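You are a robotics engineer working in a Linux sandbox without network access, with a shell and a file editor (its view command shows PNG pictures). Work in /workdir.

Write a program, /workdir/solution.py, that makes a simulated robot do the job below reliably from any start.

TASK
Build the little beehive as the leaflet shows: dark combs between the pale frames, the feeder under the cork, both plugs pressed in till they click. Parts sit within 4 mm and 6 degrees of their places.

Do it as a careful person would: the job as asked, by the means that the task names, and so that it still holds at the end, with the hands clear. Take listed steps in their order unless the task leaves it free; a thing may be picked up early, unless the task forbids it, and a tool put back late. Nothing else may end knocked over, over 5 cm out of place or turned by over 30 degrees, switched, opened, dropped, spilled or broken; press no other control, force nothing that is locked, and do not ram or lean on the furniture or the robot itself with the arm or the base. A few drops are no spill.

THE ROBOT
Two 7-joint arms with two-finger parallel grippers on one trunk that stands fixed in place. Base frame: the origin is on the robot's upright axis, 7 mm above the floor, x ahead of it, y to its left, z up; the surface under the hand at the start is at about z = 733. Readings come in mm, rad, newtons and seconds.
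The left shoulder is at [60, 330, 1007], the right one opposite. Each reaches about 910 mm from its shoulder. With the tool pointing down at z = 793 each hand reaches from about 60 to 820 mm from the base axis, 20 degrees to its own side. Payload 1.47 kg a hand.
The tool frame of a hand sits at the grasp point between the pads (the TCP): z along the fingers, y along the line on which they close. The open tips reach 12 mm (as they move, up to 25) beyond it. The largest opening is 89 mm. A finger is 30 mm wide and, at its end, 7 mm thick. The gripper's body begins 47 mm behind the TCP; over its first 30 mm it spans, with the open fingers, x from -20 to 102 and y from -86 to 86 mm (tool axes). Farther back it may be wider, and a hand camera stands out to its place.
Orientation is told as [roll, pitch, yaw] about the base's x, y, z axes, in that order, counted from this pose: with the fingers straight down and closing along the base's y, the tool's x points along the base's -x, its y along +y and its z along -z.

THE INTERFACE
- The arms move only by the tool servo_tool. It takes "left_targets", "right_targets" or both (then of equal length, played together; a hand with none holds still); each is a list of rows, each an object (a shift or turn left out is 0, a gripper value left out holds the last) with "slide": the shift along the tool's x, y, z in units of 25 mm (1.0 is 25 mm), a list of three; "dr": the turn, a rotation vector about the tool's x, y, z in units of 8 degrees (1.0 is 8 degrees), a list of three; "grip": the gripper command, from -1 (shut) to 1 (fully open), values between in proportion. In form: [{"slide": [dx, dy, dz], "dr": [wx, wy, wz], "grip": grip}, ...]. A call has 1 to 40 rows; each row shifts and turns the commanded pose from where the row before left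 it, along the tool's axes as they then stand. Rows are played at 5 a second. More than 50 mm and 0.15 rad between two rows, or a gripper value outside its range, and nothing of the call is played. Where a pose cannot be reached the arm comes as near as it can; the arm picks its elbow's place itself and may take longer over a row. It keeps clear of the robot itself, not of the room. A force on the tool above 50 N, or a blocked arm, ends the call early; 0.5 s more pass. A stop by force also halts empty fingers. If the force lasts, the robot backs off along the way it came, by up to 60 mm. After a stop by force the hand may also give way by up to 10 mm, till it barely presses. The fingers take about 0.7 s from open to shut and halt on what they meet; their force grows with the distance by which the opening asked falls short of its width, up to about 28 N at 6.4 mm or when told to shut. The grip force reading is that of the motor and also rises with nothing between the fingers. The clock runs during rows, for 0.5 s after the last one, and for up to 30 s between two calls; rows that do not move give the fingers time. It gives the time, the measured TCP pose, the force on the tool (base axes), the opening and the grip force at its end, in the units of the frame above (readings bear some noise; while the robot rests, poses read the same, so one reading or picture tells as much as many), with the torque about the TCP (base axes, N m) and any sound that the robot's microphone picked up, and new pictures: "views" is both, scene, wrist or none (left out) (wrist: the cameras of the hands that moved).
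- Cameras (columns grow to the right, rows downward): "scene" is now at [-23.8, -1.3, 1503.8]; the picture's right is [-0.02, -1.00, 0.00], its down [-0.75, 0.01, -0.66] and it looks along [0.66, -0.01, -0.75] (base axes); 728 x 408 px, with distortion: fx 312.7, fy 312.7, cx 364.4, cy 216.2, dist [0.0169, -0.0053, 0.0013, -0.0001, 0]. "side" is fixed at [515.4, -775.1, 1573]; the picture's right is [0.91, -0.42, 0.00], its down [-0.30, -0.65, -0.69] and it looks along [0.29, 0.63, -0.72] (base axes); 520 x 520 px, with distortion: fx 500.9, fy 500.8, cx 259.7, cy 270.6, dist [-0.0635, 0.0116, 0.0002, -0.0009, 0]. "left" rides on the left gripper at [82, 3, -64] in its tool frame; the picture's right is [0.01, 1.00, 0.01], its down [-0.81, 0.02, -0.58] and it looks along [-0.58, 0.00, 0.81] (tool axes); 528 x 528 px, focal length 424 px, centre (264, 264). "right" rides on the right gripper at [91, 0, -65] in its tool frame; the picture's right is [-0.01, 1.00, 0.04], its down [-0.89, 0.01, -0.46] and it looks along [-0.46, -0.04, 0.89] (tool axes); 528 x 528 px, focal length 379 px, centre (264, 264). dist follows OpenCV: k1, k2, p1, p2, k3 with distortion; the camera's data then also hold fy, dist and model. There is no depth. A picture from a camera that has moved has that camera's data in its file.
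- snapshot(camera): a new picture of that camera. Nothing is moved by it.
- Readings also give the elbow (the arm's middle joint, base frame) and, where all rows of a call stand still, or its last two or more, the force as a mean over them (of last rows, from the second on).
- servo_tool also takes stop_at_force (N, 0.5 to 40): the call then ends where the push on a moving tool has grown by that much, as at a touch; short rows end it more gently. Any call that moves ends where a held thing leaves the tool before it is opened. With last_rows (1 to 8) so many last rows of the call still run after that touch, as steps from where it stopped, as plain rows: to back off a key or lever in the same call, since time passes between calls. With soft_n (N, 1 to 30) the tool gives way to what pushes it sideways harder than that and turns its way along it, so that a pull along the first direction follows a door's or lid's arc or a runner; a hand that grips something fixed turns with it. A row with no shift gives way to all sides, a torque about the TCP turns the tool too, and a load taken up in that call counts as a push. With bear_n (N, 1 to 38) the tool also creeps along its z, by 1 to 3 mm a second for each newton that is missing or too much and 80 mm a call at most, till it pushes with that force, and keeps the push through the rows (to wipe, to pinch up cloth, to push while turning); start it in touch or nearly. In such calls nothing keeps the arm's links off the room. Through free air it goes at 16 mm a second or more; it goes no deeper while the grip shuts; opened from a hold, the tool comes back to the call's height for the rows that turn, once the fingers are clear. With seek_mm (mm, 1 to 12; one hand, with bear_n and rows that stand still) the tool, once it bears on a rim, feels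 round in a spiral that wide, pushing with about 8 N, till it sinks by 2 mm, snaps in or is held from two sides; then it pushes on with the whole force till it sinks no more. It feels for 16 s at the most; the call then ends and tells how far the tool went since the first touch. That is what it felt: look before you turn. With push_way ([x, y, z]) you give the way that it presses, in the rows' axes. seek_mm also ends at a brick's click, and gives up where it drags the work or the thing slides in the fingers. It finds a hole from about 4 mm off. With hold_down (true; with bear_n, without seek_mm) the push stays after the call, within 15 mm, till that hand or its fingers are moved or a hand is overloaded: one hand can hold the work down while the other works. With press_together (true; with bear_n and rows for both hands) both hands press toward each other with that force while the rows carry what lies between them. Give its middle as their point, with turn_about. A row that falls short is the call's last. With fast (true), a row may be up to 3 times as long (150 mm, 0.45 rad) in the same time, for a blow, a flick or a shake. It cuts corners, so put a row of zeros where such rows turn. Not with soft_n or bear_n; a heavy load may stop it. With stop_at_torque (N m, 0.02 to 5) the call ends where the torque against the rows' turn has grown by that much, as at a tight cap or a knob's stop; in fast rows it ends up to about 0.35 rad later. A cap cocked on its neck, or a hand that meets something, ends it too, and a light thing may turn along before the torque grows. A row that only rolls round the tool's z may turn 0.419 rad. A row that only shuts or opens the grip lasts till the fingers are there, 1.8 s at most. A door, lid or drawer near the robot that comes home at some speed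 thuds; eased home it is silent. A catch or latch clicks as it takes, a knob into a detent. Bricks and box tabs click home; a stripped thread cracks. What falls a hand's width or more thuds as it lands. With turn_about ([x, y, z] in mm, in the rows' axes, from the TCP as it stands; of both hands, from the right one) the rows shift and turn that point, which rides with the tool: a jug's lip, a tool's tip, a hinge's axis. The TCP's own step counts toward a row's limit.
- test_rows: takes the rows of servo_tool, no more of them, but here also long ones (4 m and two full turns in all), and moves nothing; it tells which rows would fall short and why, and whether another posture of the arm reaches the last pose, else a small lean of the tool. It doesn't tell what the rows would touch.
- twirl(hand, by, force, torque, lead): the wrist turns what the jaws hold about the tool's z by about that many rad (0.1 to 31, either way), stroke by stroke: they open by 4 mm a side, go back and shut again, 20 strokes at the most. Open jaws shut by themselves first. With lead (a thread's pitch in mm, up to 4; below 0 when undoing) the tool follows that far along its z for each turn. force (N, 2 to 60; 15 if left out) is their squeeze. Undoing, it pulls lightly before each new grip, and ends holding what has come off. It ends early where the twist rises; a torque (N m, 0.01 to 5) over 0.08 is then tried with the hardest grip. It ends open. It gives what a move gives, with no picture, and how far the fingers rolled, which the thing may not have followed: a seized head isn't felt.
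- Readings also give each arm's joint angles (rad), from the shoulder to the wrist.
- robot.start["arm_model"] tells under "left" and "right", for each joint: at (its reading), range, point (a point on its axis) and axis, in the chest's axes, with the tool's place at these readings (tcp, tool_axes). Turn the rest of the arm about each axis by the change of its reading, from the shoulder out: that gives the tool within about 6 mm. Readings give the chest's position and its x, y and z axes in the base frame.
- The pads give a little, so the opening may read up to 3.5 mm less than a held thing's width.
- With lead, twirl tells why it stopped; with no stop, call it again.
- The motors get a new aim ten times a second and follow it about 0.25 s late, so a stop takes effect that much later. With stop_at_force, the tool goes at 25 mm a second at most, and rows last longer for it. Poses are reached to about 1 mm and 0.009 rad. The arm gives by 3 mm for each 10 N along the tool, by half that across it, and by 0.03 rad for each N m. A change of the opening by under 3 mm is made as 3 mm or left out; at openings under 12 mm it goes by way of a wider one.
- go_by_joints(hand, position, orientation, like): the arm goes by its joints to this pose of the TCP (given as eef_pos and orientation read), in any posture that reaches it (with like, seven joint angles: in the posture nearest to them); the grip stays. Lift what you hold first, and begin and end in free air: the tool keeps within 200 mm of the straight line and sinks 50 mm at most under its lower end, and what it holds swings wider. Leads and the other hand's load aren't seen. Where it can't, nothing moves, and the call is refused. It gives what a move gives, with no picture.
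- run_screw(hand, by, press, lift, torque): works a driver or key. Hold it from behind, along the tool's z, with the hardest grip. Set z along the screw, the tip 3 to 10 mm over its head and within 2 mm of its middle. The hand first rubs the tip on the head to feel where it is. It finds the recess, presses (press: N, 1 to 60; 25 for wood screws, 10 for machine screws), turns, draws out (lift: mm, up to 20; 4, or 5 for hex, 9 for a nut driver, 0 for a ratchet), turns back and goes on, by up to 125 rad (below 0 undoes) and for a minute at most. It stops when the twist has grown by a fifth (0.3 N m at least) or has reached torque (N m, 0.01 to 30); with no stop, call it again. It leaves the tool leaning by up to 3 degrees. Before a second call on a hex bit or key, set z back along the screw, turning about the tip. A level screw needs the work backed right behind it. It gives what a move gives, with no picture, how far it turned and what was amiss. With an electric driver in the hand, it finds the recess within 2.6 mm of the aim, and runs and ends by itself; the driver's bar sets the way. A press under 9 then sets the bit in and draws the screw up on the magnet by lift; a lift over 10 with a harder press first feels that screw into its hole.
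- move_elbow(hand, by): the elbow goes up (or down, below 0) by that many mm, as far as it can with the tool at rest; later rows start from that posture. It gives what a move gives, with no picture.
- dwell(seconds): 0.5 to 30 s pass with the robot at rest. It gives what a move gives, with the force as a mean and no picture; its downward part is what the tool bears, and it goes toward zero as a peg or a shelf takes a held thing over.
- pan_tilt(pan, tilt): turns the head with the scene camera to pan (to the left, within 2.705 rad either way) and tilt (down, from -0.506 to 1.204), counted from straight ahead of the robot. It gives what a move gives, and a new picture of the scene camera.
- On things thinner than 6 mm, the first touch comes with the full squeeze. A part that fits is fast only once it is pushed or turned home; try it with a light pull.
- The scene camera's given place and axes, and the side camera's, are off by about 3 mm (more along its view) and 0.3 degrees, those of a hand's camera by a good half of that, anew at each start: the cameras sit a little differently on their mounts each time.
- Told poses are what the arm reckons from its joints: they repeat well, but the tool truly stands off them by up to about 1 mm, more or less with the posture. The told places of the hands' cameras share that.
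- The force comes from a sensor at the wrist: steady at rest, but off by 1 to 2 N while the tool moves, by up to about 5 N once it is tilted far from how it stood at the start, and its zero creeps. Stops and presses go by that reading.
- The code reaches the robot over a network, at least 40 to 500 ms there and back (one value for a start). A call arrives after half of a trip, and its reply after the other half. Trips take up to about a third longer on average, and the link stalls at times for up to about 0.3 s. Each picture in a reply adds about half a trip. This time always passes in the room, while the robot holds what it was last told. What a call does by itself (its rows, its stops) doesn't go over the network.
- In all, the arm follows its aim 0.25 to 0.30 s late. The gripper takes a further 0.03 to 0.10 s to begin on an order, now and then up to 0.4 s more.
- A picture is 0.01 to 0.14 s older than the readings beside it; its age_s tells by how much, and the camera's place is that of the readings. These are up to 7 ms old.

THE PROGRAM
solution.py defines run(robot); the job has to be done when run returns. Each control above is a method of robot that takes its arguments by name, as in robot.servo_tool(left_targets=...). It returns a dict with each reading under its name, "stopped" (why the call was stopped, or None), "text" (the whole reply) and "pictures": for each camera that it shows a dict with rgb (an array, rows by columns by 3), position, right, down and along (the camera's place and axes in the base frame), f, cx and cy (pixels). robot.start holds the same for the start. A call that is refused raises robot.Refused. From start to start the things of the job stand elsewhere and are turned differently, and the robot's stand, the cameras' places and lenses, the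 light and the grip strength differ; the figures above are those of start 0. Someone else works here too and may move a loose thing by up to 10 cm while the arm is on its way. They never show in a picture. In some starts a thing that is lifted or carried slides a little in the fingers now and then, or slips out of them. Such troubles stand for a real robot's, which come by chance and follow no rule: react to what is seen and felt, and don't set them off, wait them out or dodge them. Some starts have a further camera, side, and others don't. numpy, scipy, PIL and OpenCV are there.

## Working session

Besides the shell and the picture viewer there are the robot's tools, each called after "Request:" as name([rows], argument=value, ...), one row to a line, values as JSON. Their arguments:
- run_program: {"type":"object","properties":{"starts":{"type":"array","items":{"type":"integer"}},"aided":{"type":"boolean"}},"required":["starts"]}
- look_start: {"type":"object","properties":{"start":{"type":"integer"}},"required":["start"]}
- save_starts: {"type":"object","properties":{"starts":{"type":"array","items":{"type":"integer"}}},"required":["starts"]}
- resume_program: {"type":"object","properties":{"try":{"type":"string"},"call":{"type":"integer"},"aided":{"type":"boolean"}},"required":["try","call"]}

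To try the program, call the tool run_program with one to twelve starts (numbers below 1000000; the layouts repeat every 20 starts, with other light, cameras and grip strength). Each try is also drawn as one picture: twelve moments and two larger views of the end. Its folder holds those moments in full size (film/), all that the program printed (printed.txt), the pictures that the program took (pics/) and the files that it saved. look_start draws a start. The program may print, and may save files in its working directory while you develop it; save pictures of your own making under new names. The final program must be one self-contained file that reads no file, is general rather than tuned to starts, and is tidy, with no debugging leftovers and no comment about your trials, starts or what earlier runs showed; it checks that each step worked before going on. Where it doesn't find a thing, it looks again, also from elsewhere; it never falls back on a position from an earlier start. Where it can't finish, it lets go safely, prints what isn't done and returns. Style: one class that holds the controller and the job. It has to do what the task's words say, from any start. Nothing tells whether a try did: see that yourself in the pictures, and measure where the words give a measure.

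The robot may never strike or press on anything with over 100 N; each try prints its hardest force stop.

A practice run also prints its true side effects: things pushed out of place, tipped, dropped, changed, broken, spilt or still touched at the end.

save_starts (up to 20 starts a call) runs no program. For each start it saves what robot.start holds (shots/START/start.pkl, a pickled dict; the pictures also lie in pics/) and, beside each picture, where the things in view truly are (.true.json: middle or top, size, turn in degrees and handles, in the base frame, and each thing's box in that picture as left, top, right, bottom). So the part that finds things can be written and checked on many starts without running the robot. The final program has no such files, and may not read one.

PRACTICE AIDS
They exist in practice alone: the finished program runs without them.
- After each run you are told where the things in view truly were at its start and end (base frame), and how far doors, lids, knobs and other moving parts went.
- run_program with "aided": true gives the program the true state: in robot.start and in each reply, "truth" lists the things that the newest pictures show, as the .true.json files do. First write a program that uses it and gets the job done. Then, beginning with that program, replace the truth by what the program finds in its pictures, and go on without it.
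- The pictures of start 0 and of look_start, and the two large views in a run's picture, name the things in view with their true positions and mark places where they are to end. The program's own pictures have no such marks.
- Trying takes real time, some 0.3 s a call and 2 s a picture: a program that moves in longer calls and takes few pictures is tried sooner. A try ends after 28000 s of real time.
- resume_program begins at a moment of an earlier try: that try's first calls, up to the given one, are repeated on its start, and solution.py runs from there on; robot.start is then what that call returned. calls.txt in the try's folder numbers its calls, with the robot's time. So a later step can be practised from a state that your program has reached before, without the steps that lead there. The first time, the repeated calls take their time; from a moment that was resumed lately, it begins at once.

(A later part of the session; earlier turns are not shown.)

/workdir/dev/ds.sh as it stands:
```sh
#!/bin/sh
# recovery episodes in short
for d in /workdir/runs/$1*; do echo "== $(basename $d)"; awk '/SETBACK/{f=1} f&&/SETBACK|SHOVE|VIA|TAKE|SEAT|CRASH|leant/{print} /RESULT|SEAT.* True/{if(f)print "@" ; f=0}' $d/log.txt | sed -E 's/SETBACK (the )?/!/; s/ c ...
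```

Request:
run_program(starts=[166,172,173,174,175,176,177,178,179,184,186,188])

```text
start 166: the program ran to its end; ended at 961 s after 602 calls; force stops 0; side effects: none; picture: runs/041_start166/film.png
truly, at the start (base frame, mm): hive floor middle [493.0, 142.0, 752.0], turned 77.0 degrees; yellow hive body middle [924.0, -177.0, 796.0], turned -68.0 degrees; pale wax frame middle [617.0, -301.0, 802.0], turned -90.0 degrees; dark comb frame middle [615.0, -74.0, 802.0], turned -90.0 degrees; dark comb frame middle [617.0, -255.0, 802.0], turned -90.0 degrees; dark comb frame middle [616.0, -210.0, 802.0], turned -90.0 degrees; pale wax frame middle [616.0, -165.0, 802.0], turned -90.0 degrees; green feeder middle [616.0, -119.0, 802.0], turned -90.0 degrees; crown board middle [727.0, 107.0, 747.0], turned -120.0 degrees; blue entrance slide middle [542.0, 347.0, 765.0], turned -90.0 degrees; zinc hive roof middle [718.0, 509.0, 770.0], turned 79.0 degrees; cork bung middle [488.0, 505.0, 746.0], turned -121.0 degrees; red cell plug middle [574.0, 398.0, 749.0], turned -3.0 degrees
truly, at the end (base frame, mm): hive floor middle [423.0, 60.0, 752.0], turned 77.0 degrees; yellow hive body middle [413.0, 63.0, 818.0], turned 77.0 degrees; pale wax frame middle [420.0, 115.0, 821.0], turned -103.0 degrees; dark comb frame middle [397.0, 14.0, 821.0], turned -103.0 degrees; dark comb frame middle [413.0, 81.0, 821.0], turned -103.0 degrees; dark comb frame middle [404.0, 47.0, 821.0], turned -103.0 degrees; pale wax frame middle [389.0, -20.0, 821.0], turned -103.0 degrees; green feeder middle [428.0, 148.0, 821.0], turned -103.0 degrees; crown board middle [409.0, 65.0, 881.0], turned 77.0 degrees; blue entrance slide middle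 [488.0, 45.0, 787.0], turned -103.0 degrees; zinc hive roof middle [409.0, 66.0, 895.0], turned 77.0 degrees; red cell plug middle [409.0, 65.0, 877.0], turned -47.0 degrees
Setback: the body is no longer where it was
Setback: the body slipped out of the fingers
The hive is built.
t 961 real 1035 calls 602 pics 204

start 172: the program ran to its end; ended at 1199 s after 563 calls; force stops 0; side effects: none; picture: runs/041_start172/film.png
truly, at the start (base frame, mm): hive floor middle [563.0, 53.0, 747.0], turned 93.0 degrees; yellow hive body middle [874.0, -286.0, 791.0], turned 62.0 degrees; pale wax frame middle [645.0, -368.0, 797.0], turned -92.0 degrees; dark comb frame middle [652.0, -140.0, 797.0], turned -92.0 degrees; dark comb frame middle [647.0, -323.0, 797.0], turned -92.0 degrees; dark comb frame middle [648.0, -277.0, 797.0], turned -92.0 degrees; pale wax frame middle [650.0, -232.0, 797.0], turned -92.0 degrees; green feeder middle [651.0, -186.0, 797.0], turned -92.0 degrees; crown board middle [818.0, 50.0, 742.0], turned 71.0 degrees; blue entrance slide middle [596.0, 282.0, 761.0], turned -92.0 degrees; zinc hive roof middle [775.0, 321.0, 766.0], turned -13.0 degrees; cork bung middle [414.0, 201.0, 741.0], turned -67.0 degrees; red cell plug middle [598.0, 337.0, 746.0], turned -92.0 degrees
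truly, at the end (base frame, mm): hive floor middle [468.0, 31.0, 747.0], turned 93.0 degrees; yellow hive body middle [457.0, 29.0, 813.0], turned 93.0 degrees; pale wax frame middle [450.0, 80.0, 816.0], turned -87.0 degrees; dark comb frame middle [456.0, -23.0, 816.0], turned -87.0 degrees; dark comb frame middle [454.0, 11.0, 816.0], turned -87.0 degrees; dark comb frame middle [451.0, 45.0, 816.0], turned -87.0 degrees; pale wax frame middle [457.0, -58.0, 816.0], turned -87.0 degrees; green feeder middle [447.0, 115.0, 816.0], turned -87.0 degrees; crown board middle [452.0, 28.0, 877.0], turned 93.0 degrees; blue entrance slide middle [535.0, 34.0, 783.0], turned -87.0 degrees; zinc hive roof middle [453.0, 28.0, 891.0], turned -87.0 degrees; cork bung middle [447.0, 114.0, 876.0], turned -105.0 degrees; red cell plug middle [452.0, 28.0, 873.0], turned -149.0 degrees
Setback: the cork is no longer where it was
The hive is built.
t 1199 real 1225 calls 563 pics 188

start 173: the program ran to its end; ended at 877 s after 513 calls; force stops 0; side effects: none; picture: runs/041_start173/film.png
truly, at the start (base frame, mm): hive floor middle [481.0, -39.0, 748.0], turned 95.0 degrees; yellow hive body middle [811.0, -411.0, 792.0], turned -76.0 degrees; pale wax frame middle [605.0, -430.0, 798.0], turned -97.0 degrees; dark comb frame middle [631.0, -204.0, 798.0], turned -97.0 degrees; dark comb frame middle [610.0, -385.0, 798.0], turned -97.0 degrees; dark comb frame middle [615.0, -339.0, 798.0], turned -97.0 degrees; pale wax frame middle [621.0, -294.0, 798.0], turned -97.0 degrees; green feeder middle [626.0, -249.0, 798.0], turned -97.0 degrees; crown board middle [709.0, -46.0, 743.0], turned -174.0 degrees; blue entrance slide middle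 [611.0, 222.0, 762.0], turned -97.0 degrees; zinc hive roof middle [815.0, 368.0, 767.0], turned 180.0 degrees; cork bung middle [517.0, 160.0, 742.0], turned 24.0 degrees; red cell plug middle [624.0, 156.0, 745.0], turned -14.0 degrees
truly, at the end (base frame, mm): hive floor middle [466.0, -15.0, 748.0], turned 95.0 degrees; yellow hive body middle [457.0, -17.0, 814.0], turned 95.0 degrees; pale wax frame middle [446.0, 35.0, 817.0], turned -85.0 degrees; dark comb frame middle [456.0, -69.0, 817.0], turned -85.0 degrees; dark comb frame middle [452.0, -34.0, 817.0], turned -85.0 degrees; dark comb frame middle [450.0, 0.0, 817.0], turned -85.0 degrees; pale wax frame middle [460.0, -103.0, 817.0], turned -85.0 degrees; green feeder middle [443.0, 70.0, 817.0], turned -85.0 degrees; crown board middle [451.0, -18.0, 878.0], turned 95.0 degrees; blue entrance slide middle [534.0, -10.0, 784.0], turned -85.0 degrees; zinc hive roof middle [452.0, -19.0, 892.0], turned 95.0 degrees; cork bung middle [443.0, 69.0, 877.0], turned 31.0 degrees; red cell plug middle [451.0, -18.0, 874.0], turned -38.0 degrees
Setback: the cork is no longer where it was
The hive is built.
t 877 real 954 calls 513 pics 174

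start 174: the program ran to its end; ended at 1097 s after 591 calls; force stops 0; side effects: none; picture: runs/041_start174/film.png
truly, at the start (base frame, mm): hive floor middle [572.0, 41.0, 748.0], turned 66.0 degrees; yellow hive body middle [891.0, -330.0, 793.0], turned -64.0 degrees; pale wax frame middle [602.0, -365.0, 799.0], turned -94.0 degrees; dark comb frame middle [620.0, -138.0, 799.0], turned -94.0 degrees; dark comb frame middle [606.0, -319.0, 799.0], turned -94.0 degrees; dark comb frame middle [609.0, -274.0, 799.0], turned -94.0 degrees; pale wax frame middle [613.0, -228.0, 799.0], turned -94.0 degrees; green feeder middle [616.0, -183.0, 799.0], turned -94.0 degrees; crown board middle [814.0, 45.0, 744.0], turned -96.0 degrees; blue entrance slide middle [582.0, 287.0, 762.0], turned -94.0 degrees; zinc hive roof middle [776.0, 319.0, 767.0], turned -99.0 degrees; cork bung middle [493.0, 452.0, 743.0], turned 31.0 degrees; red cell plug middle [517.0, 224.0, 746.0], turned -65.0 degrees
truly, at the end (base frame, mm): hive floor middle [450.0, 29.0, 748.0], turned 67.0 degrees; yellow hive body middle [442.0, 33.0, 815.0], turned 67.0 degrees; pale wax frame middle [458.0, 82.0, 818.0], turned -113.0 degrees; dark comb frame middle [416.0, -13.0, 818.0], turned -113.0 degrees; dark comb frame middle [429.0, 19.0, 818.0], turned -113.0 degrees; dark comb frame middle [443.0, 51.0, 818.0], turned -113.0 degrees; pale wax frame middle [403.0, -45.0, 818.0], turned -113.0 degrees; green feeder middle [472.0, 114.0, 818.0], turned -113.0 degrees; crown board middle [437.0, 34.0, 878.0], turned 67.0 degrees; blue entrance slide middle [513.0, 2.0, 784.0], turned -113.0 degrees; zinc hive roof middle [437.0, 37.0, 892.0], turned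 -113.0 degrees; cork bung middle [471.0, 114.0, 877.0], turned 98.0 degrees; red cell plug middle [437.0, 34.0, 875.0], turned -88.0 degrees
Setback: the floor is no longer where it was
Setback: the feeder slipped out of the fingers
The hive is built.
t 1096 real 1146 calls 591 pics 203

start 175: the program ran to its end; ended at 822 s after 532 calls; force stops 1, the hardest at 50 N; side effects: none; picture: runs/041_start175/film.png
truly, at the start (base frame, mm): hive floor middle [544.0, -49.0, 761.0], turned 66.0 degrees; yellow hive body middle [861.0, -389.0, 804.0], turned 50.0 degrees; pale wax frame middle [593.0, -459.0, 810.0], turned -104.0 degrees; dark comb frame middle [645.0, -246.0, 810.0], turned -104.0 degrees; dark comb frame middle [603.0, -417.0, 810.0], turned -104.0 degrees; dark comb frame middle [614.0, -374.0, 810.0], turned -104.0 degrees; pale wax frame middle [624.0, -331.0, 810.0], turned -104.0 degrees; green feeder middle [635.0, -288.0, 810.0], turned -104.0 degrees; crown board middle [779.0, -98.0, 756.0], turned -102.0 degrees; blue entrance slide middle [679.0, 184.0, 774.0], turned -104.0 degrees; zinc hive roof middle [928.0, 288.0, 779.0], turned -78.0 degrees; cork bung middle [576.0, 139.0, 756.0], turned -136.0 degrees; red cell plug middle [633.0, 135.0, 758.0], turned -134.0 degrees
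truly, at the end (base frame, mm): hive floor middle [481.0, -15.0, 761.0], turned 67.0 degrees; yellow hive body middle [472.0, -12.0, 825.0], turned 67.0 degrees; pale wax frame middle [488.0, 35.0, 828.0], turned -114.0 degrees; dark comb frame middle [460.0, -25.0, 828.0], turned -113.0 degrees; dark comb frame middle [474.0, 5.0, 828.0], turned -113.0 degrees; dark comb frame middle [447.0, -56.0, 828.0], turned -113.0 degrees; pale wax frame middle [434.0, -87.0, 828.0], turned -114.0 degrees; green feeder middle [501.0, 66.0, 828.0], turned -113.0 degrees; crown board middle [468.0, -10.0, 886.0], turned 66.0 degrees; blue entrance slide middle [541.0, -41.0, 795.0], turned -114.0 degrees; zinc hive roof middle [467.0, -12.0, 899.0], turned -113.0 degrees; cork bung middle [501.0, 66.0, 886.0], turned -160.0 degrees; red cell plug middle [468.0, -10.0, 883.0], turned -157.0 degrees
Setback: the roof slipped out of the fingers
The hive is built.
t 822 real 884 calls 532 pics 180

start 176: the program ran to its end; ended at 1293 s after 735 calls; force stops 0; side effects: none; picture: runs/041_start176/film.png
truly, at the start (base frame, mm): hive floor middle [634.0, -109.0, 745.0], turned 166.0 degrees; yellow hive body middle [889.0, -407.0, 788.0], turned 170.0 degrees; pale wax frame middle [622.0, -475.0, 794.0], turned -105.0 degrees; dark comb frame middle [678.0, -262.0, 794.0], turned -105.0 degrees; dark comb frame middle [633.0, -432.0, 794.0], turned -105.0 degrees; dark comb frame middle [644.0, -390.0, 794.0], turned -105.0 degrees; pale wax frame middle [655.0, -347.0, 794.0], turned -105.0 degrees; green feeder middle [667.0, -304.0, 794.0], turned -105.0 degrees; crown board middle [879.0, -128.0, 741.0], turned -109.0 degrees; blue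 entrance slide middle [717.0, 168.0, 759.0], turned -105.0 degrees; zinc hive roof middle [898.0, 206.0, 764.0], turned -113.0 degrees; cork bung middle [617.0, 62.0, 740.0], turned 84.0 degrees; red cell plug middle [694.0, 70.0, 743.0], turned 0.0 degrees
truly, at the end (base frame, mm): hive floor middle [481.0, -61.0, 745.0], turned 166.0 degrees; yellow hive body middle [477.0, -71.0, 810.0], turned 166.0 degrees; pale wax frame middle [427.0, -64.0, 812.0], turned -14.0 degrees; dark comb frame middle [525.0, -88.0, 812.0], turned -14.0 degrees; dark comb frame middle [460.0, -71.0, 812.0], turned -14.0 degrees; dark comb frame middle [493.0, -80.0, 812.0], turned -14.0 degrees; pale wax frame middle [558.0, -95.0, 812.0], turned -14.0 degrees; green feeder middle [396.0, -55.0, 812.0], turned 166.0 degrees; crown board middle [476.0, -76.0, 871.0], turned 166.0 degrees; blue entrance slide middle [496.0, 2.0, 780.0], turned 166.0 degrees; zinc hive roof middle [1091.0, 276.0, 764.0], turned -139.0 degrees; cork bung middle [395.0, -56.0, 870.0], turned 70.0 degrees; red cell plug middle [476.0, -76.0, 868.0], turned -14.0 degrees
Setback: the roof is no longer where it was
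Setback: no hand can get at the roof
Setback: no hand can get at the roof
Setback: no hand can get at the roof
Setback: no hand can get at the roof
Setback: no hand can get at the roof
Setback: no hand can get at the roof
Setback: no hand can get at the roof
Not in place: roof
t 1293 real 1309 calls 735 pics 262

start 177: the program ran to its end; ended at 907 s after 464 calls; force stops 0; side effects: none; picture: runs/041_start177/film.png
truly, at the start (base frame, mm): hive floor middle [580.0, 70.0, 763.0], turned -84.0 degrees; yellow hive body middle [922.0, -344.0, 805.0], turned -88.0 degrees; pale wax frame middle [712.0, -377.0, 810.0], turned -93.0 degrees; dark comb frame middle [724.0, -164.0, 810.0], turned -93.0 degrees; dark comb frame middle [715.0, -334.0, 810.0], turned -93.0 degrees; dark comb frame middle [717.0, -292.0, 810.0], turned -93.0 degrees; pale wax frame middle [720.0, -249.0, 810.0], turned -93.0 degrees; green feeder middle [722.0, -207.0, 810.0], turned -93.0 degrees; crown board middle [822.0, 146.0, 758.0], turned -177.0 degrees; blue entrance slide middle [679.0, 270.0, 776.0], turned -93.0 degrees; zinc hive roof middle [885.0, 394.0, 781.0], turned 111.0 degrees; cork bung middle [719.0, 382.0, 761.0], turned -141.0 degrees; red cell plug middle [714.0, 306.0, 761.0], turned -97.0 degrees
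truly, at the end (base frame, mm): hive floor middle [481.0, 0.0, 763.0], turned -84.0 degrees; yellow hive body middle [489.0, 2.0, 825.0], turned -84.0 degrees; pale wax frame middle [486.0, 83.0, 828.0], turned -84.0 degrees; dark comb frame middle [488.0, 50.0, 828.0], turned -84.0 degrees; dark comb frame middle [496.0, -14.0, 828.0], turned -84.0 degrees; dark comb frame middle [493.0, 18.0, 828.0], turned -84.0 degrees; pale wax frame middle [499.0, -46.0, 828.0], turned -84.0 degrees; green feeder middle [502.0, -78.0, 828.0], turned -84.0 degrees; crown board middle [494.0, 2.0, 884.0], turned -84.0 degrees; blue entrance slide middle [418.0, -6.0, 796.0], turned 96.0 degrees; zinc hive roof middle [495.0, 3.0, 897.0], turned -84.0 degrees; cork bung middle [503.0, -79.0, 884.0], turned 163.0 degrees; red cell plug middle [494.0, 2.0, 881.0], turned -121.0 degrees
The hive is built.
t 907 real 941 calls 464 pics 155

start 178: the program ran to its end; ended at 819 s after 484 calls; force stops 0; side effects: none; picture: runs/041_start178/film.png
truly, at the start (base frame, mm): hive floor middle [597.0, 89.0, 750.0], turned 38.0 degrees; yellow hive body middle [910.0, -223.0, 792.0], turned -70.0 degrees; pale wax frame middle [720.0, -332.0, 797.0], turned -85.0 degrees; dark comb frame middle [703.0, -118.0, 797.0], turned -85.0 degrees; dark comb frame middle [717.0, -289.0, 797.0], turned -85.0 degrees; dark comb frame middle [713.0, -246.0, 797.0], turned -85.0 degrees; pale wax frame middle [710.0, -203.0, 797.0], turned -85.0 degrees; green feeder middle [706.0, -160.0, 797.0], turned -85.0 degrees; crown board middle [810.0, 173.0, 745.0], turned -67.0 degrees; blue entrance slide middle [599.0, 305.0, 763.0], turned -85.0 degrees; zinc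 hive roof middle [760.0, 448.0, 768.0], turned -99.0 degrees; cork bung middle [587.0, 493.0, 745.0], turned -82.0 degrees; red cell plug middle [639.0, 289.0, 747.0], turned -38.0 degrees
truly, at the end (base frame, mm): hive floor middle [479.0, -18.0, 750.0], turned 38.0 degrees; yellow hive body middle [473.0, -11.0, 812.0], turned 38.0 degrees; pale wax frame middle [406.0, -57.0, 815.0], turned -142.0 degrees; dark comb frame middle [484.0, 3.0, 815.0], turned -142.0 degrees; dark comb frame middle [457.0, -17.0, 815.0], turned -142.0 degrees; dark comb frame middle [432.0, -37.0, 815.0], turned -142.0 degrees; pale wax frame middle [509.0, 23.0, 815.0], turned -142.0 degrees; green feeder middle [535.0, 43.0, 815.0], turned -142.0 degrees; crown board middle [470.0, -8.0, 872.0], turned 38.0 degrees; blue entrance slide middle [518.0, -68.0, 783.0], turned -142.0 degrees; zinc hive roof middle [472.0, -6.0, 885.0], turned -142.0 degrees; cork bung middle [535.0, 42.0, 872.0], turned -134.0 degrees; red cell plug middle [470.0, -8.0, 869.0], turned -61.0 degrees
The hive is built.
t 819 real 860 calls 484 pics 159

start 179: the program ran to its end; ended at 741 s after 451 calls; force stops 0; side effects: none; picture: runs/041_start179/film.png
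truly, at the start (base frame, mm): hive floor middle [419.0, 25.0, 765.0], turned 5.0 degrees; yellow hive body middle [875.0, -361.0, 809.0], turned -159.0 degrees; pale wax frame middle [599.0, -416.0, 815.0], turned -93.0 degrees; dark comb frame middle [610.0, -188.0, 815.0], turned -93.0 degrees; dark comb frame middle [601.0, -371.0, 815.0], turned -93.0 degrees; dark comb frame middle [603.0, -325.0, 815.0], turned -93.0 degrees; pale wax frame middle [606.0, -279.0, 815.0], turned -93.0 degrees; green feeder middle [608.0, -234.0, 815.0], turned -93.0 degrees; crown board middle [713.0, -29.0, 760.0], turned 117.0 degrees; blue entrance slide middle [536.0, 233.0, 779.0], turned -93.0 degrees; zinc hive roof middle [751.0, 303.0, 783.0], turned 13.0 degrees; cork bung middle [454.0, 303.0, 759.0], turned 166.0 degrees; red cell plug middle [612.0, 175.0, 762.0], turned 91.0 degrees
truly, at the end (base frame, mm): hive floor middle [419.0, 25.0, 765.0], turned 5.0 degrees; yellow hive body middle [418.0, 35.0, 831.0], turned 5.0 degrees; pale wax frame middle [331.0, 34.0, 834.0], turned 5.0 degrees; dark comb frame middle [365.0, 36.0, 834.0], turned 5.0 degrees; dark comb frame middle [435.0, 41.0, 834.0], turned 4.0 degrees; dark comb frame middle [400.0, 38.0, 834.0], turned 5.0 degrees; pale wax frame middle [469.0, 44.0, 834.0], turned 5.0 degrees; green feeder middle [503.0, 47.0, 834.0], turned 5.0 degrees; crown board middle [418.0, 40.0, 895.0], turned 4.0 degrees; blue entrance slide middle [423.0, -43.0, 800.0], turned -176.0 degrees; zinc hive roof middle [419.0, 41.0, 909.0], turned 5.0 degrees; cork bung middle [504.0, 46.0, 894.0], turned 140.0 degrees; red cell plug middle [418.0, 40.0, 891.0], turned 95.0 degrees
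The hive is built.
t 741 real 792 calls 451 pics 150

start 184: the program ran to its end; ended at 1181 s after 642 calls; force stops 0; side effects: none; picture: runs/041_start184/film.png
truly, at the start (base frame, mm): hive floor middle [549.0, 87.0, 748.0], turned -96.0 degrees; yellow hive body middle [908.0, -197.0, 791.0], turned 151.0 degrees; pale wax frame middle [636.0, -351.0, 797.0], turned -87.0 degrees; dark comb frame middle [624.0, -129.0, 797.0], turned -87.0 degrees; dark comb frame middle [633.0, -307.0, 797.0], turned -87.0 degrees; dark comb frame middle [631.0, -262.0, 797.0], turned -87.0 degrees; pale wax frame middle [629.0, -218.0, 797.0], turned -87.0 degrees; green feeder middle [626.0, -173.0, 797.0], turned -87.0 degrees; crown board middle [798.0, 108.0, 743.0], turned -86.0 degrees; blue entrance slide middle [530.0, 291.0, 761.0], turned -87.0 degrees; zinc hive roof middle [723.0, 428.0, 766.0], turned 83.0 degrees; cork bung middle [566.0, 466.0, 742.0], turned 12.0 degrees; red cell plug middle [459.0, 288.0, 745.0], turned 175.0 degrees
truly, at the end (base frame, mm): hive floor middle [422.0, 46.0, 748.0], turned -96.0 degrees; yellow hive body middle [431.0, 45.0, 812.0], turned -96.0 degrees; pale wax frame middle [430.0, -6.0, 815.0], turned -96.0 degrees; dark comb frame middle [435.0, 28.0, 815.0], turned -96.0 degrees; dark comb frame middle [437.0, 61.0, 815.0], turned -96.0 degrees; dark comb frame middle [440.0, 95.0, 815.0], turned -96.0 degrees; pale wax frame middle [444.0, 129.0, 815.0], turned -96.0 degrees; green feeder middle [428.0, -39.0, 815.0], turned -96.0 degrees; crown board middle [436.0, 45.0, 874.0], turned -96.0 degrees; blue entrance slide middle [356.0, 53.0, 782.0], turned 84.0 degrees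; zinc hive roof middle [436.0, 44.0, 888.0], turned 84.0 degrees; cork bung middle [427.0, -39.0, 873.0], turned -163.0 degrees; red cell plug middle [436.0, 45.0, 871.0], turned 143.0 degrees
Setback: the crown slipped out of the fingers
Setback: the cork slipped out of the fingers
The hive is built.
t 1181 real 1202 calls 642 pics 222

start 186: the program ran to its end; ended at 929 s after 513 calls; force stops 0; side effects: none; picture: runs/041_start186/film.png
truly, at the start (base frame, mm): hive floor middle [493.0, 142.0, 752.0], turned 77.0 degrees; yellow hive body middle [924.0, -176.0, 796.0], turned -68.0 degrees; pale wax frame middle [617.0, -301.0, 802.0], turned -90.0 degrees; dark comb frame middle [615.0, -74.0, 802.0], turned -90.0 degrees; dark comb frame middle [617.0, -255.0, 802.0], turned -90.0 degrees; dark comb frame middle [616.0, -210.0, 802.0], turned -90.0 degrees; pale wax frame middle [616.0, -165.0, 802.0], turned -90.0 degrees; green feeder middle [616.0, -119.0, 802.0], turned -90.0 degrees; crown board middle [727.0, 107.0, 747.0], turned -120.0 degrees; blue entrance slide middle [542.0, 347.0, 765.0], turned -90.0 degrees; zinc hive roof middle [718.0, 509.0, 770.0], turned 79.0 degrees; cork bung middle [488.0, 506.0, 746.0], turned -121.0 degrees; red cell plug middle [573.0, 398.0, 749.0], turned -3.0 degrees
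truly, at the end (base frame, mm): hive floor middle [423.0, 59.0, 752.0], turned 77.0 degrees; yellow hive body middle [413.0, 60.0, 818.0], turned 77.0 degrees; pale wax frame middle [420.0, 112.0, 821.0], turned -103.0 degrees; dark comb frame middle [395.0, 11.0, 821.0], turned -103.0 degrees; dark comb frame middle [403.0, 45.0, 821.0], turned -103.0 degrees; dark comb frame middle [411.0, 78.0, 821.0], turned -103.0 degrees; pale wax frame middle [387.0, -23.0, 821.0], turned -103.0 degrees; green feeder middle [427.0, 145.0, 821.0], turned -103.0 degrees; crown board middle [406.0, 61.0, 881.0], turned 77.0 degrees; blue entrance slide middle [489.0, 44.0, 787.0], turned -103.0 degrees; zinc hive roof middle [407.0, 61.0, 895.0], turned 77.0 degrees; cork bung middle [426.0, 145.0, 880.0], turned -164.0 degrees; red cell plug middle [406.0, 61.0, 877.0], turned -46.0 degrees
Setback: the roof slipped out of the fingers
The hive is built.
t 929 real 975 calls 513 pics 173

start 188: the program ran to its end; ended at 922 s after 518 calls; force stops 0; side effects: none; picture: runs/041_start188/film.png
truly, at the start (base frame, mm): hive floor middle [629.0, -81.0, 754.0], turned -28.0 degrees; yellow hive body middle [897.0, -364.0, 797.0], turned 90.0 degrees; pale wax frame middle [727.0, -456.0, 803.0], turned -88.0 degrees; dark comb frame middle [721.0, -237.0, 803.0], turned -88.0 degrees; dark comb frame middle [726.0, -412.0, 803.0], turned -88.0 degrees; dark comb frame middle [725.0, -369.0, 803.0], turned -88.0 degrees; pale wax frame middle [724.0, -325.0, 803.0], turned -88.0 degrees; green feeder middle [722.0, -281.0, 803.0], turned -88.0 degrees; crown board middle [880.0, -113.0, 750.0], turned -80.0 degrees; blue entrance slide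 middle [640.0, 187.0, 768.0], turned -88.0 degrees; zinc hive roof middle [820.0, 271.0, 773.0], turned 67.0 degrees; cork bung middle [566.0, 168.0, 749.0], turned -18.0 degrees; red cell plug middle [656.0, 95.0, 752.0], turned 16.0 degrees
truly, at the end (base frame, mm): hive floor middle [510.0, -15.0, 754.0], turned -28.0 degrees; yellow hive body middle [513.0, -7.0, 818.0], turned -28.0 degrees; pale wax frame middle [442.0, 36.0, 821.0], turned -28.0 degrees; dark comb frame middle [471.0, 20.0, 821.0], turned -28.0 degrees; dark comb frame middle [500.0, 5.0, 821.0], turned -28.0 degrees; dark comb frame middle [529.0, -10.0, 821.0], turned -28.0 degrees; pale wax frame middle [560.0, -25.0, 821.0], turned -28.0 degrees; green feeder middle [589.0, -41.0, 821.0], turned -28.0 degrees; crown board middle [515.0, -1.0, 879.0], turned -28.0 degrees; blue entrance slide middle [479.0, -72.0, 789.0], turned 152.0 degrees; zinc hive roof middle [516.0, -1.0, 893.0], turned -28.0 degrees; cork bung middle [589.0, -40.0, 879.0], turned -46.0 degrees; red cell plug middle [515.0, -1.0, 876.0], turned -12.0 degrees
The hive is built.
t 922 real 969 calls 514 pics 172
```

```bash
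cd /workdir; grep -c leant runs/041*/log.txt | tr '\n' ' '; sh dev/ds.sh 041_start176 | fold -w 220; grep -n -B4 -A3 "passed its limit" runs/041_start175/log.txt | cut -c1-230; awk '$1>=505' runs/041_start176/log.txt | grep -E " m[0-9]+ roof|SHOVE" | cut -c1-110 | awk '{if($4!=p)print; p=$4}' | head -30
```

```text
runs/041_start166/log.txt:0 runs/041_start172/log.txt:0 runs/041_start173/log.txt:0 runs/041_start174/log.txt:0 runs/041_start175/log.txt:0 runs/041_start176/log.txt:0 runs/041_start177/log.txt:0 runs/041_start178/log.txt:0 runs/041_start179/log.txt:0 runs/041_start184/log.txt:0 runs/041_start186/log.txt:0 runs/041_start188/log.txt:0 == 041_start176
440 !roof is no longer where it was;479 SHOVE [961 167 731] tilt 0;486 SHOVED [-8] [975 200 731] 28s;503 SHOVE [978 193 731] tilt 0;510 SHOVED [-8] [995 224 731] 23s;527 SHOVE [999 221 731] tilt 0;534 SHOVED [-8] [1020 2
50 731] 21s;553 SHOVE [1020 248 731] tilt 0;560 SHOVED [-8] [1044 275 731] 20s;579 SHOVE [1046 275 731] tilt 0;586 SHOVED [-8] [1073 298 731] 19s;604 SHOVE [1073 299 731] tilt 0;611 SHOVED [10] [1087 273 731] 21s;629 SHO
VE [1091 276 731] tilt 0;629 !no hand can get at the roof;647 SHOVE [1091 276 731] tilt 0;647 !no hand can get at the roof;665 SHOVE [1091 275 731] tilt 0;665 !no hand can get at the roof;681 SHOVE [1090 276 731] tilt 0;
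681 !no hand can get at the roof;698 SHOVE [1090 276 731] tilt 0;698 !no hand can get at the roof;715 SHOVE [1091 276 731] tilt 0;715 !no hand can get at the roof;733 SHOVE [1091 276 731] tilt 0;733 !no hand can get at t
he roof;
645-423    . gr at [500.4 66.6 991.9] F [-0.2 -0.2 0.2] g 0.0 off [-0.2 0.6 -0.1 0.2]
646-424    . sr [0 0 62] at [500 66.1 930] F [-0.2 -0.2 0.5] g 0.0 off [-0.6 0.1 0 0.2]
647-425    . sr [0 0 20] stop5 at [500.4 66.6 922.1] F [-0.1 -0.1 0.6] g 0.0 TOUCH off [-0.2 0.6 12.1 0.2]
648-426    . sr [0 0 0] bear20 soft2 at [501 66.5 921.6] F [-0.4 -0.3 19.9] g 0.0
649:427    . sr [0 0 0] bear30 soft2 at [500.6 66.4 918.9] F [-0.5 -0.5 1.6] g 0.0 the force on the tool passed its limit at 50 N (the readings are from after the stop) {'heard': 'snap', 'stops so far': '1, the hardest at 50 N'}
650-428    . sr [0.2 -0.6 -53.1] at [500.5 66.1 971.5] F [0 0.1 -0.1] g 0.0 {'stops so far': '1, the hardest at 50 N'} off [-0.1 0.1 -0.5 0.2]
651-429    . gr at [501.1 64.4 980.7] F [-0.1 -0.1 0.2] g 0.0 {'stops so far': '1, the hardest at 50 N'} off [0 -0.1 -0.4 0.2]
652-430    . sr [0 0 0] at [501.1 64.3 980.8] F [-0.2 0 0.2] g 89.0 {'stops so far': '1, the hardest at 50 N'} off [0 -0.2 -0.3 0.2]
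510 SHOVED roof [-8.3] [995.6 224.4 731.3] 23s
527   m347 roof v178+3 q 0.55 w 0.41 n 938 d [4.2 -3.2 0.2 -0.3 -0.1 2.3]
527 SHOVE roof [999.8 221.1 731.3] tilt 0
534 SHOVED roof [-8.3] [1020.4 250.5 731.3] 21s
553   m353 roof v186+3 q 0.62 w 0.53 n 899 d [0.2 -1.6 0.6 -0.3 -0.2 1.4]
553 SHOVE roof [1020.8 248.9 731.3] tilt 0
560 SHOVED roof [-8.3] [1044.8 275.6 731.3] 20s
579   m359 roof v194+3 q 0.54 w 0.43 n 893 d [1.5 -0.3 0.8 -0.3 -0.1 1.6]
579 SHOVE roof [1046.6 275.3 731.3] tilt 0
586 SHOVED roof [-8.3] [1073.6 298.9 731.3] 19s
604   m365 roof v202+3 q 0.63 w 0.49 n 896 d [0.1 0.3 0.4 -0.2 -0.2 0.1]
604 SHOVE roof [1073.9 299.3 731.3] tilt 0
611 SHOVED roof [10] [1087 273.6 731.3] 21s
629   m371 roof v210+3 q 0.55 w 0.50 n 979 d [3.8 2.6 0.6 -0.1 0 -2.7]
629 SHOVE roof [1091 276.1 731.3] tilt 0
647   m377 roof v218+3 q 0.56 w 0.48 n 979 d [-0.2 0.4 0.4 -0.2 0 0]
647 SHOVE roof [1091 276.5 731.3] tilt 0
665   m383 roof v226+3 q 0.64 w 0.59 n 1025 d [0.1 -0.6 -0.2 -0.1 -0.2 -0.1]
665 SHOVE roof [1091 275.9 731.3] tilt 0
681   m389 roof v234+3 q 0.64 w 0.58 n 980 d [-0.4 0.5 0.6 -0.2 -0.2 0]
681 SHOVE roof [1090.9 276.4 731.3] tilt 0
698   m395 roof v242+3 q 0.62 w 0.53 n 946 d [0 0.2 0.2 -0.3 -0.2 -0.1]
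698 SHOVE roof [1090.9 276.7 731.3] tilt 0
715   m401 roof v250+3 q 0.55 w 0.48 n 979 d [0.3 -0.6 0.2 -0.1 -0.1 0]
715 SHOVE roof [1091.3 276.1 731.3] tilt 0
733   m407 roof v258+3 q 0.55 w 0.45 n 978 d [-0.4 -0.1 0.3 -0.1 -0.3 0]
733 SHOVE roof [1091.1 276 731.3] tilt 0
```

View /workdir/runs/041_start176/film.png

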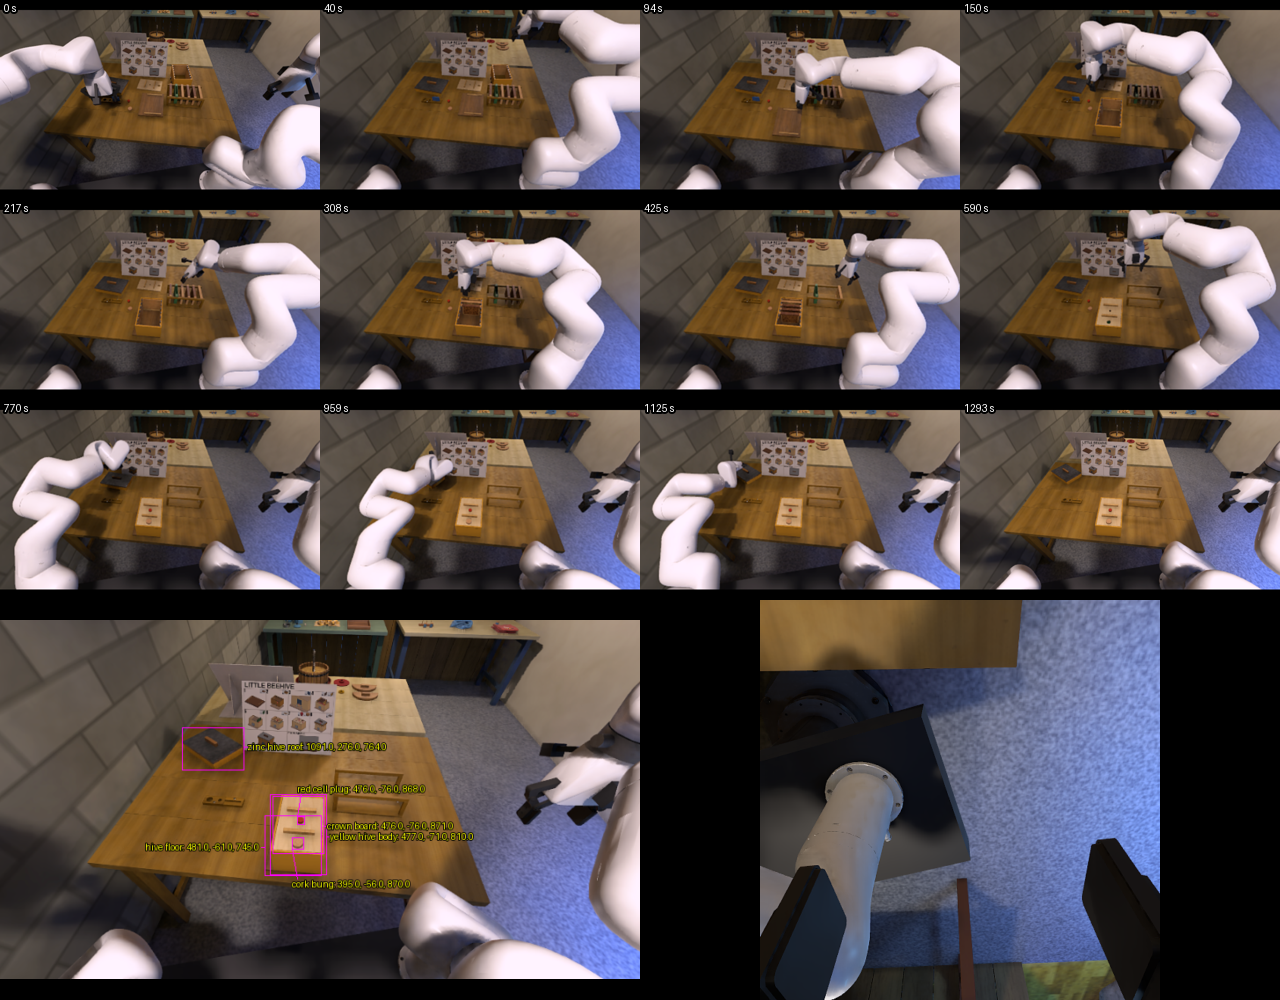

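```bash
cd /workdir && cat src/35_grips.py; grep -n "def stance" -A32 src/60_moving.py
```

```text
# ---------------------------------------------------------------- the leaflet's steps, and how to hold each part

def slot(number):
    """A frame's place in the body, a little toward the middle so that a finger fits beside an outer one."""
    return shift((number - 2.5) * SLOT_PITCH * 0.99, 0, REBATE_TOP + LUG - FRAME_TOP)


# In the leaflet's order: each part with the part that takes it, and its place there.
STEPS = {
    "body": ("floor", shift(0, SEAT_Y, FLOOR_TOP)),
    "slide": ("body", shift(0, GROOVE_Y, 0)),
    "pale 1": ("body", slot(0)),
    "dark 1": ("body", slot(1)),
    "dark 2": ("body", slot(2)),
    "dark 3": ("body", slot(3)),
    "pale 2": ("body", slot(4)),
    "feeder": ("body", slot(5)),
    "crown": ("body", shift(0, 0, LEDGE_TOP + 0.7)),
    "plug": ("crown", shift(0, 0, CROWN_TOP - PLUG_DEPTH)),
    "cork": ("crown", shift(CORK_X, 0, CROWN_TOP - CORK_DEPTH)),
    "roof": ("body", shift(0, 0, RIM_TOP - ROOF_SKIRT)),
}
FRAMES, PLUGS, SIDED = ("pale", "dark", "feeder"), ("plug", "cork"), ("floor", "body", "crown", "holder")

# How far a part comes straight up to be free, and how far over its seat it meets the tight fit.
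RISE = dict(floor=45, body=55, slide=60, crown=40, plug=50, cork=50, roof=50, **dict.fromkeys(FRAMES, 125))
ENTRY = dict(body=CLEAT_TOP - FLOOR_TOP, slide=GUIDE_TOP, crown=RIM_TOP - LEDGE_TOP, plug=PLUG_DEPTH, cork=CORK_DEPTH,
             roof=ROOF_SKIRT, **dict.fromkeys(FRAMES, RIM_TOP - REBATE_TOP))


def search_pattern(kind):
    """The shifts at which a part is tried on its seat, as far apart as its play there allows."""
    steps = dict(body=(1.5, 2.5), slide=(1.3, 0.9), roof=(2.5, 2.5), **dict.fromkeys(FRAMES, (3.0, 1.2)))
    grid = np.multiply(list(itertools.product(range(-3, 4), repeat=2)), steps.get(kind, (1.0, 1.0)))
    return [np.eye(4)] + [shift(*point) for point in sorted(grid, key=norm)[:21]]


def pinch(point, heading, lean, depth, width, play, cost=0.0):
    """A grip on what ends at `point` on top, the fingers reaching `depth` below it and opening by `play`."""
    tool = pointing(heading * DEG, lean * DEG)
    corner = 4 + 9 * np.cos(lean * DEG) + 11.5 * abs(np.sin(lean * DEG))
    tool = shift(*point) @ shift(z=corner - depth) @ tool @ shift(z=13 - tip_of(width))
    return SimpleNamespace(tool=tool, width=width, opening=width + play, final=True,
                           cost=cost + (lean / 45) ** 2 + (lean < 0))


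def grips_for(kind, s):
    """The ways to hold an upright part of a kit of scale s."""
    leans = (0, 15, 25, 35, 45, 55, -12)
    if kind == "floor":
        return [pinch((side * CLEAT_X * s, SEAT_Y * s, CLEAT_TOP * s), heading, lean, 8.2 * s, 10 * s, 24)
                for side in (-1, 1) for heading in (-90, 90) for lean in leans]
    if kind == "body":
        walls = [((x, side * WALL_Y * s), heading, abs(x) / 12)
                 for side in (-1, 1) for heading in (0, 180) for x in (0, -25, 25)]
        walls += [((side * WALL_X * s, 0), heading, 2.5) for side in (-1, 1) for heading in (-90, 90)]
        return [pinch((*place, RIM_TOP * s), heading, lean, min(38, 52 - lean / 2), 12.2 * s, 22, cost)
                for place, heading, cost in walls for lean in leans]
    if kind == "slide":
        return [pinch((0, side * (16.7 - 2.2 * s), SLIDE_TOP * s), 90 * side, -8, 21 * s, 59.5 * s, 12, side / 2)
                for side in (-1, 1)]
    if kind in FRAMES:
        return [pinch((0, 0, FRAME_TOP * s), heading, lean, depth, 19 * s, play, cost + lean / 8)
                for depth, play, cost in ((8.5 if kind == "feeder" else 13, 11, 0), (8, 5, 3))
                for heading in (-90, 90) for lean in (0, 6, 12, 20, 30)]
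    if kind == "crown":
        return [pinch((side * BATTEN_X * s, y, BATTEN_TOP * s), heading, lean, 12 * s, 11.5 * s, 22, abs(y) / 15)
                for side in (-1, 1) for y in (0, -30, 30) for heading in (-90, 90) for lean in leans]
    if kind == "roof":
        spans = [(x, 0, 17.6 * s, abs(x) / 8) for x in (0, -20, 20)] + [(0, 90, 89.2 * s, 4)]
        return [pinch((x, 0, HANDLE_TOP * s), heading + back, lean, 20 * s, width, min(22, WIDEST - width), cost)
                for x, heading, width, cost in spans if width < WIDEST - 0.5 for back in (0, 180) for lean in leans]
    (radius, neck), (_, top) = SHAPES[kind].profile[[-4, -1]] * s
    return [pinch((0, 0, top), heading, lean, top - neck - 1.8, 2 * radius, 13, lean / 6)
            for heading in range(0, 360, 15) for lean in (0, 20, 35, 50)]


def bites(point, inward, closing, width, depth, angles=(0,), offsets=(0,), cost=1.0):
    """Grips whose tips come along `inward`, turned about `closing` by some angles, to `depth` past a point."""
    grips = []
    for angle, offset, side in itertools.product(angles, offsets, (-1, 1)):
        tool = shift(*point)
        tool[:3, :3] = np.transpose([np.cross(side * closing, inward), side * closing, inward])
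        grips.append(SimpleNamespace(tool=tool @ turn(y=angle * DEG) @ shift(offset, 0, depth - tip_of(width)),
                                     width=width, opening=width + 14, final=False, cost=cost))
    return grips


def grips_for_fallen(kind, s):
    """More ways to hold a part. Those that are not final serve only to stand it up again."""
    fan, grips = range(-60, 61, 20), []
    if kind in FRAMES:
        thickness = (25.8 if kind == "feeder" else 17.5) * s
        for inward, share in itertools.product((Y, -Y, Z, -Z), (0, -0.7, 0.7)):
            point = (Z - inward + share * np.cross(X, inward)) * [0, 59, FRAME_TOP / 2]
            grips += bites(point * s, inward, X, thickness, 20, fan, cost=1 + abs(share))
        for end, face, (lean, beyond) in itertools.product((Y, -Y), (X, -X), ((-18, 18), (0, 18), (16, 21), (32, 26))):
            lug = end * (59.1 * s + beyond) + (FRAME_TOP - LUG / 2) * s * Z
            inward = unit(face + end * np.tan(lean * DEG))
            grips += bites(lug, inward, Z, LUG * s, 6 - abs(lean) / 5, cost=1 + abs(lean) / 15)
    elif kind == "slide":
        for inward in (X, -X, Z, -Z):
            grips += bites((Z - inward) * SLIDE_TOP / 2 * s, inward, Y, 6 * s, 14, fan)
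        for quarter, face, heading, lean in itertools.product(range(4), (-90, 90), (-90, 90), (-25, 0, 25, 40, 55)):
            grip = pinch((0, 0, 3 * s), heading, lean, 5.5 * s, (59.5, SLIDE_TOP)[quarter % 2] * s, 14)
            edge = shift(z=SLIDE_TOP / 2 * s) @ turn(y=quarter * np.pi / 2) @ shift(z=19.4 * s)
            grip.tool, grip.final = edge @ turn(x=face * DEG) @ grip.tool, quarter == 0
            grips.append(grip)
    elif kind in PLUGS:
        (stem, _), (head, neck), (_, top) = SHAPES[kind].profile[[2, -4, -3]] * s
        rings = [((neck + top) / 2, head, (-58, -45, -28, 0, 28, 45, 58))]
        if kind == "plug":
            rings += [(neck / 2 - 1, stem, (-58, -32, 0, 32, 58)), (1, stem, (-58, 58))]
        for yaw, (z, radius, angles) in itertools.product(range(0, 360, 30), rings):
            grips += bites(z * Z, *turn(z=yaw * DEG)[:2, :3], 2 * radius, 4, angles, (-11, -6, -2, 2, 6, 11))
    return grips


def touches(pose, point, depth):
    """The ways to bring the shut fingers to `depth` below a point, as grips on a part that has a certain pose."""
    grips = [pinch(point, heading, lean, depth, 0, 0, lean / 10)
             for heading in range(0, 360, 30) for lean in (0, 20, 35, 50, 62)]
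    for grip in grips:
        grip.tool = inverse(pose) @ grip.tool
    return grips


def sides_of(part):
    """Points along the upper edges of a part's upright sides, as it lies, each with the level way into that side."""
    if part.kind in PLUGS:
        top = apply(part.pose, bounds(part.form.boxes).mean(axis=0)) + 7 * Z
        return [(top, apply(turn(z=heading * DEG), X)) for heading in range(0, 360, 40)]
    sides = []
    for box, (way, along, up) in itertools.product(part.form.boxes, itertools.permutations((X, Y, Z))):
        rise = up @ part.pose[2, :3]
        for sign, share in itertools.product((-1, 1), (0, -0.4, 0.4)) if abs(rise) > 0.7 else ():
            point = box.mean(axis=0) + (share * along + (np.sign(rise) * up - sign * way) / 2) * np.ptp(box, axis=0)
            side = np.array([apply(part.pose, point), unit(sign * part.pose[:3, :3] @ way * [1, 1, 0])])
            if not any(np.all(norm(side - other) < (12, 0.5)) for other in sides):
                sides.append(side)
    return sides


def pushed(part, point, way, step):
    """The poses through which a part slides and turns, step by step, till a pushing finger would slip off its side."""
    corners = apply(part.pose, corners_of(part.form.boxes)) * [1, 1, 0]
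    middle, poses = corners.mean(axis=0), [part.pose]
    lever, radius = point * [1, 1, 0] - middle, 0.9 * norm(corners - middle).mean()
    while len(poses) < 25:
        angles = np.cross(lever, step) / (radius ** 2 + lever @ lever)
        slide = step - np.cross(angles, lever)
        if unit(slide) @ way < 0.9:
            break
        poses.append(shift(*middle + slide) @ turn(*angles) @ shift(*-middle) @ poses[-1])
        middle, (lever, way) = middle + slide, apply(turn(*angles), [lever, way])
    return np.array(poses)


def gap_between(part, other, pose):
    """How far a part lies from another one in a certain pose."""
    return separation(pose, other.form.boxes, part.pose, part.form.boxes)[0]


def way_out(grip, tool):
    """The direction in which open fingers come off a part."""
    return unit(Z - tool[2, 1] * tool[:3, 1]) if grip.final else -tool[:3, 2]


def like_turns(part):
    """The turns about its upright axis that leave a part looking the same."""
    return np.linspace(0, 2 * np.pi, part.form.symmetry or 12, endpoint=False)


def rests_of(part):
    """The ways in which a part stays put on a level top, or rights itself, from the upright one on."""
    turns = dict(slide=(90 * Y, -90 * Y), plug=(69 * Y, 90 * Y, 180 * Y), cork=(20 * Y, 98 * Y, 180 * Y),
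                 **dict.fromkeys(FRAMES, (81.7 * X, -81.7 * X)))
    points = np.vstack([*map(corners_of, part.form.boxes[:, None]), *((r, 0, z) for r, z in part.form.profile)])
    rests = [np.eye(4)] + [turn(*angles * DEG) for angles in turns.get(part.kind, ())]
    return [shift(z=-apply(rest, points)[:, 2].min()) @ rest for rest in rests]

94:    def stance(self, hand, tool, gap, away, skip=(), margin=3.0):
95-        """The posture from which a hand comes straight to a pose from `away` off it, with its cost; or None."""
96-        if tool[2, 2] > 0.2 or lowest(tool, self.gripper(hand, gap)) < self.table + margin:
97-            return None
98-        low, costs = postures(self.arms[hand], tool)
99-        high, high_costs = postures(self.arms[hand], shift(*away) @ tool) if len(low) else ((), ())
100-        if not len(high):
101-            return None
102-        totals = (costs[:, None] + high_costs) / 2 + np.sum((low[:, None] - high)[..., ::2] ** 2, axis=2)
103-        i, j = np.unravel_index(totals.argmin(), totals.shape)
104-        room = np.min(self.clearance(hand, [low[i], high[j]], gap, skip) - [0, 12])
105-        if room < margin:
106-            return None
107-        palm = self.room(tool[None], self.gripper(hand, gap)[len(finger_boxes(gap)):], skip)[0]
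108-        return SimpleNamespace(joints=high[j], cost=totals[i, j] + 3 / (1 + room - margin) + 8 / (4 + palm - margin))
109-
110-    # ------------------------------------------------------------ moving
111-
112-    def note(self, reply, hand, aim):
113-        """Takes in the reply to a move, after which the hand is told to be at `aim`."""
114-        self.reading = reply
115-        self.aims[hand] = self.tool(hand) if reply["stopped"] or aim is None else aim
116-        self.clicked |= any(sound in str(reply.get("heard")) for sound in ("snap", "click"))
117-        if self.held and self.gap(hand) < 0.55 * self.held.width:
118-            held, self.held = self.held, None
119-            held.part.pose, held.part.lost = self.tool(hand) @ held.pose, True
120-            raise RuntimeError(f"the {held.part.name} slipped out of the fingers")
121-        return reply["stopped"]
122-
123-    def servo(self, hand, rows, aim, **options):
124-        return self.note(self.robot.servo_tool(**{hand + "_targets": rows}, **options), hand, aim)
125-
126-    def sweep(self, hand, poses, **options):
```

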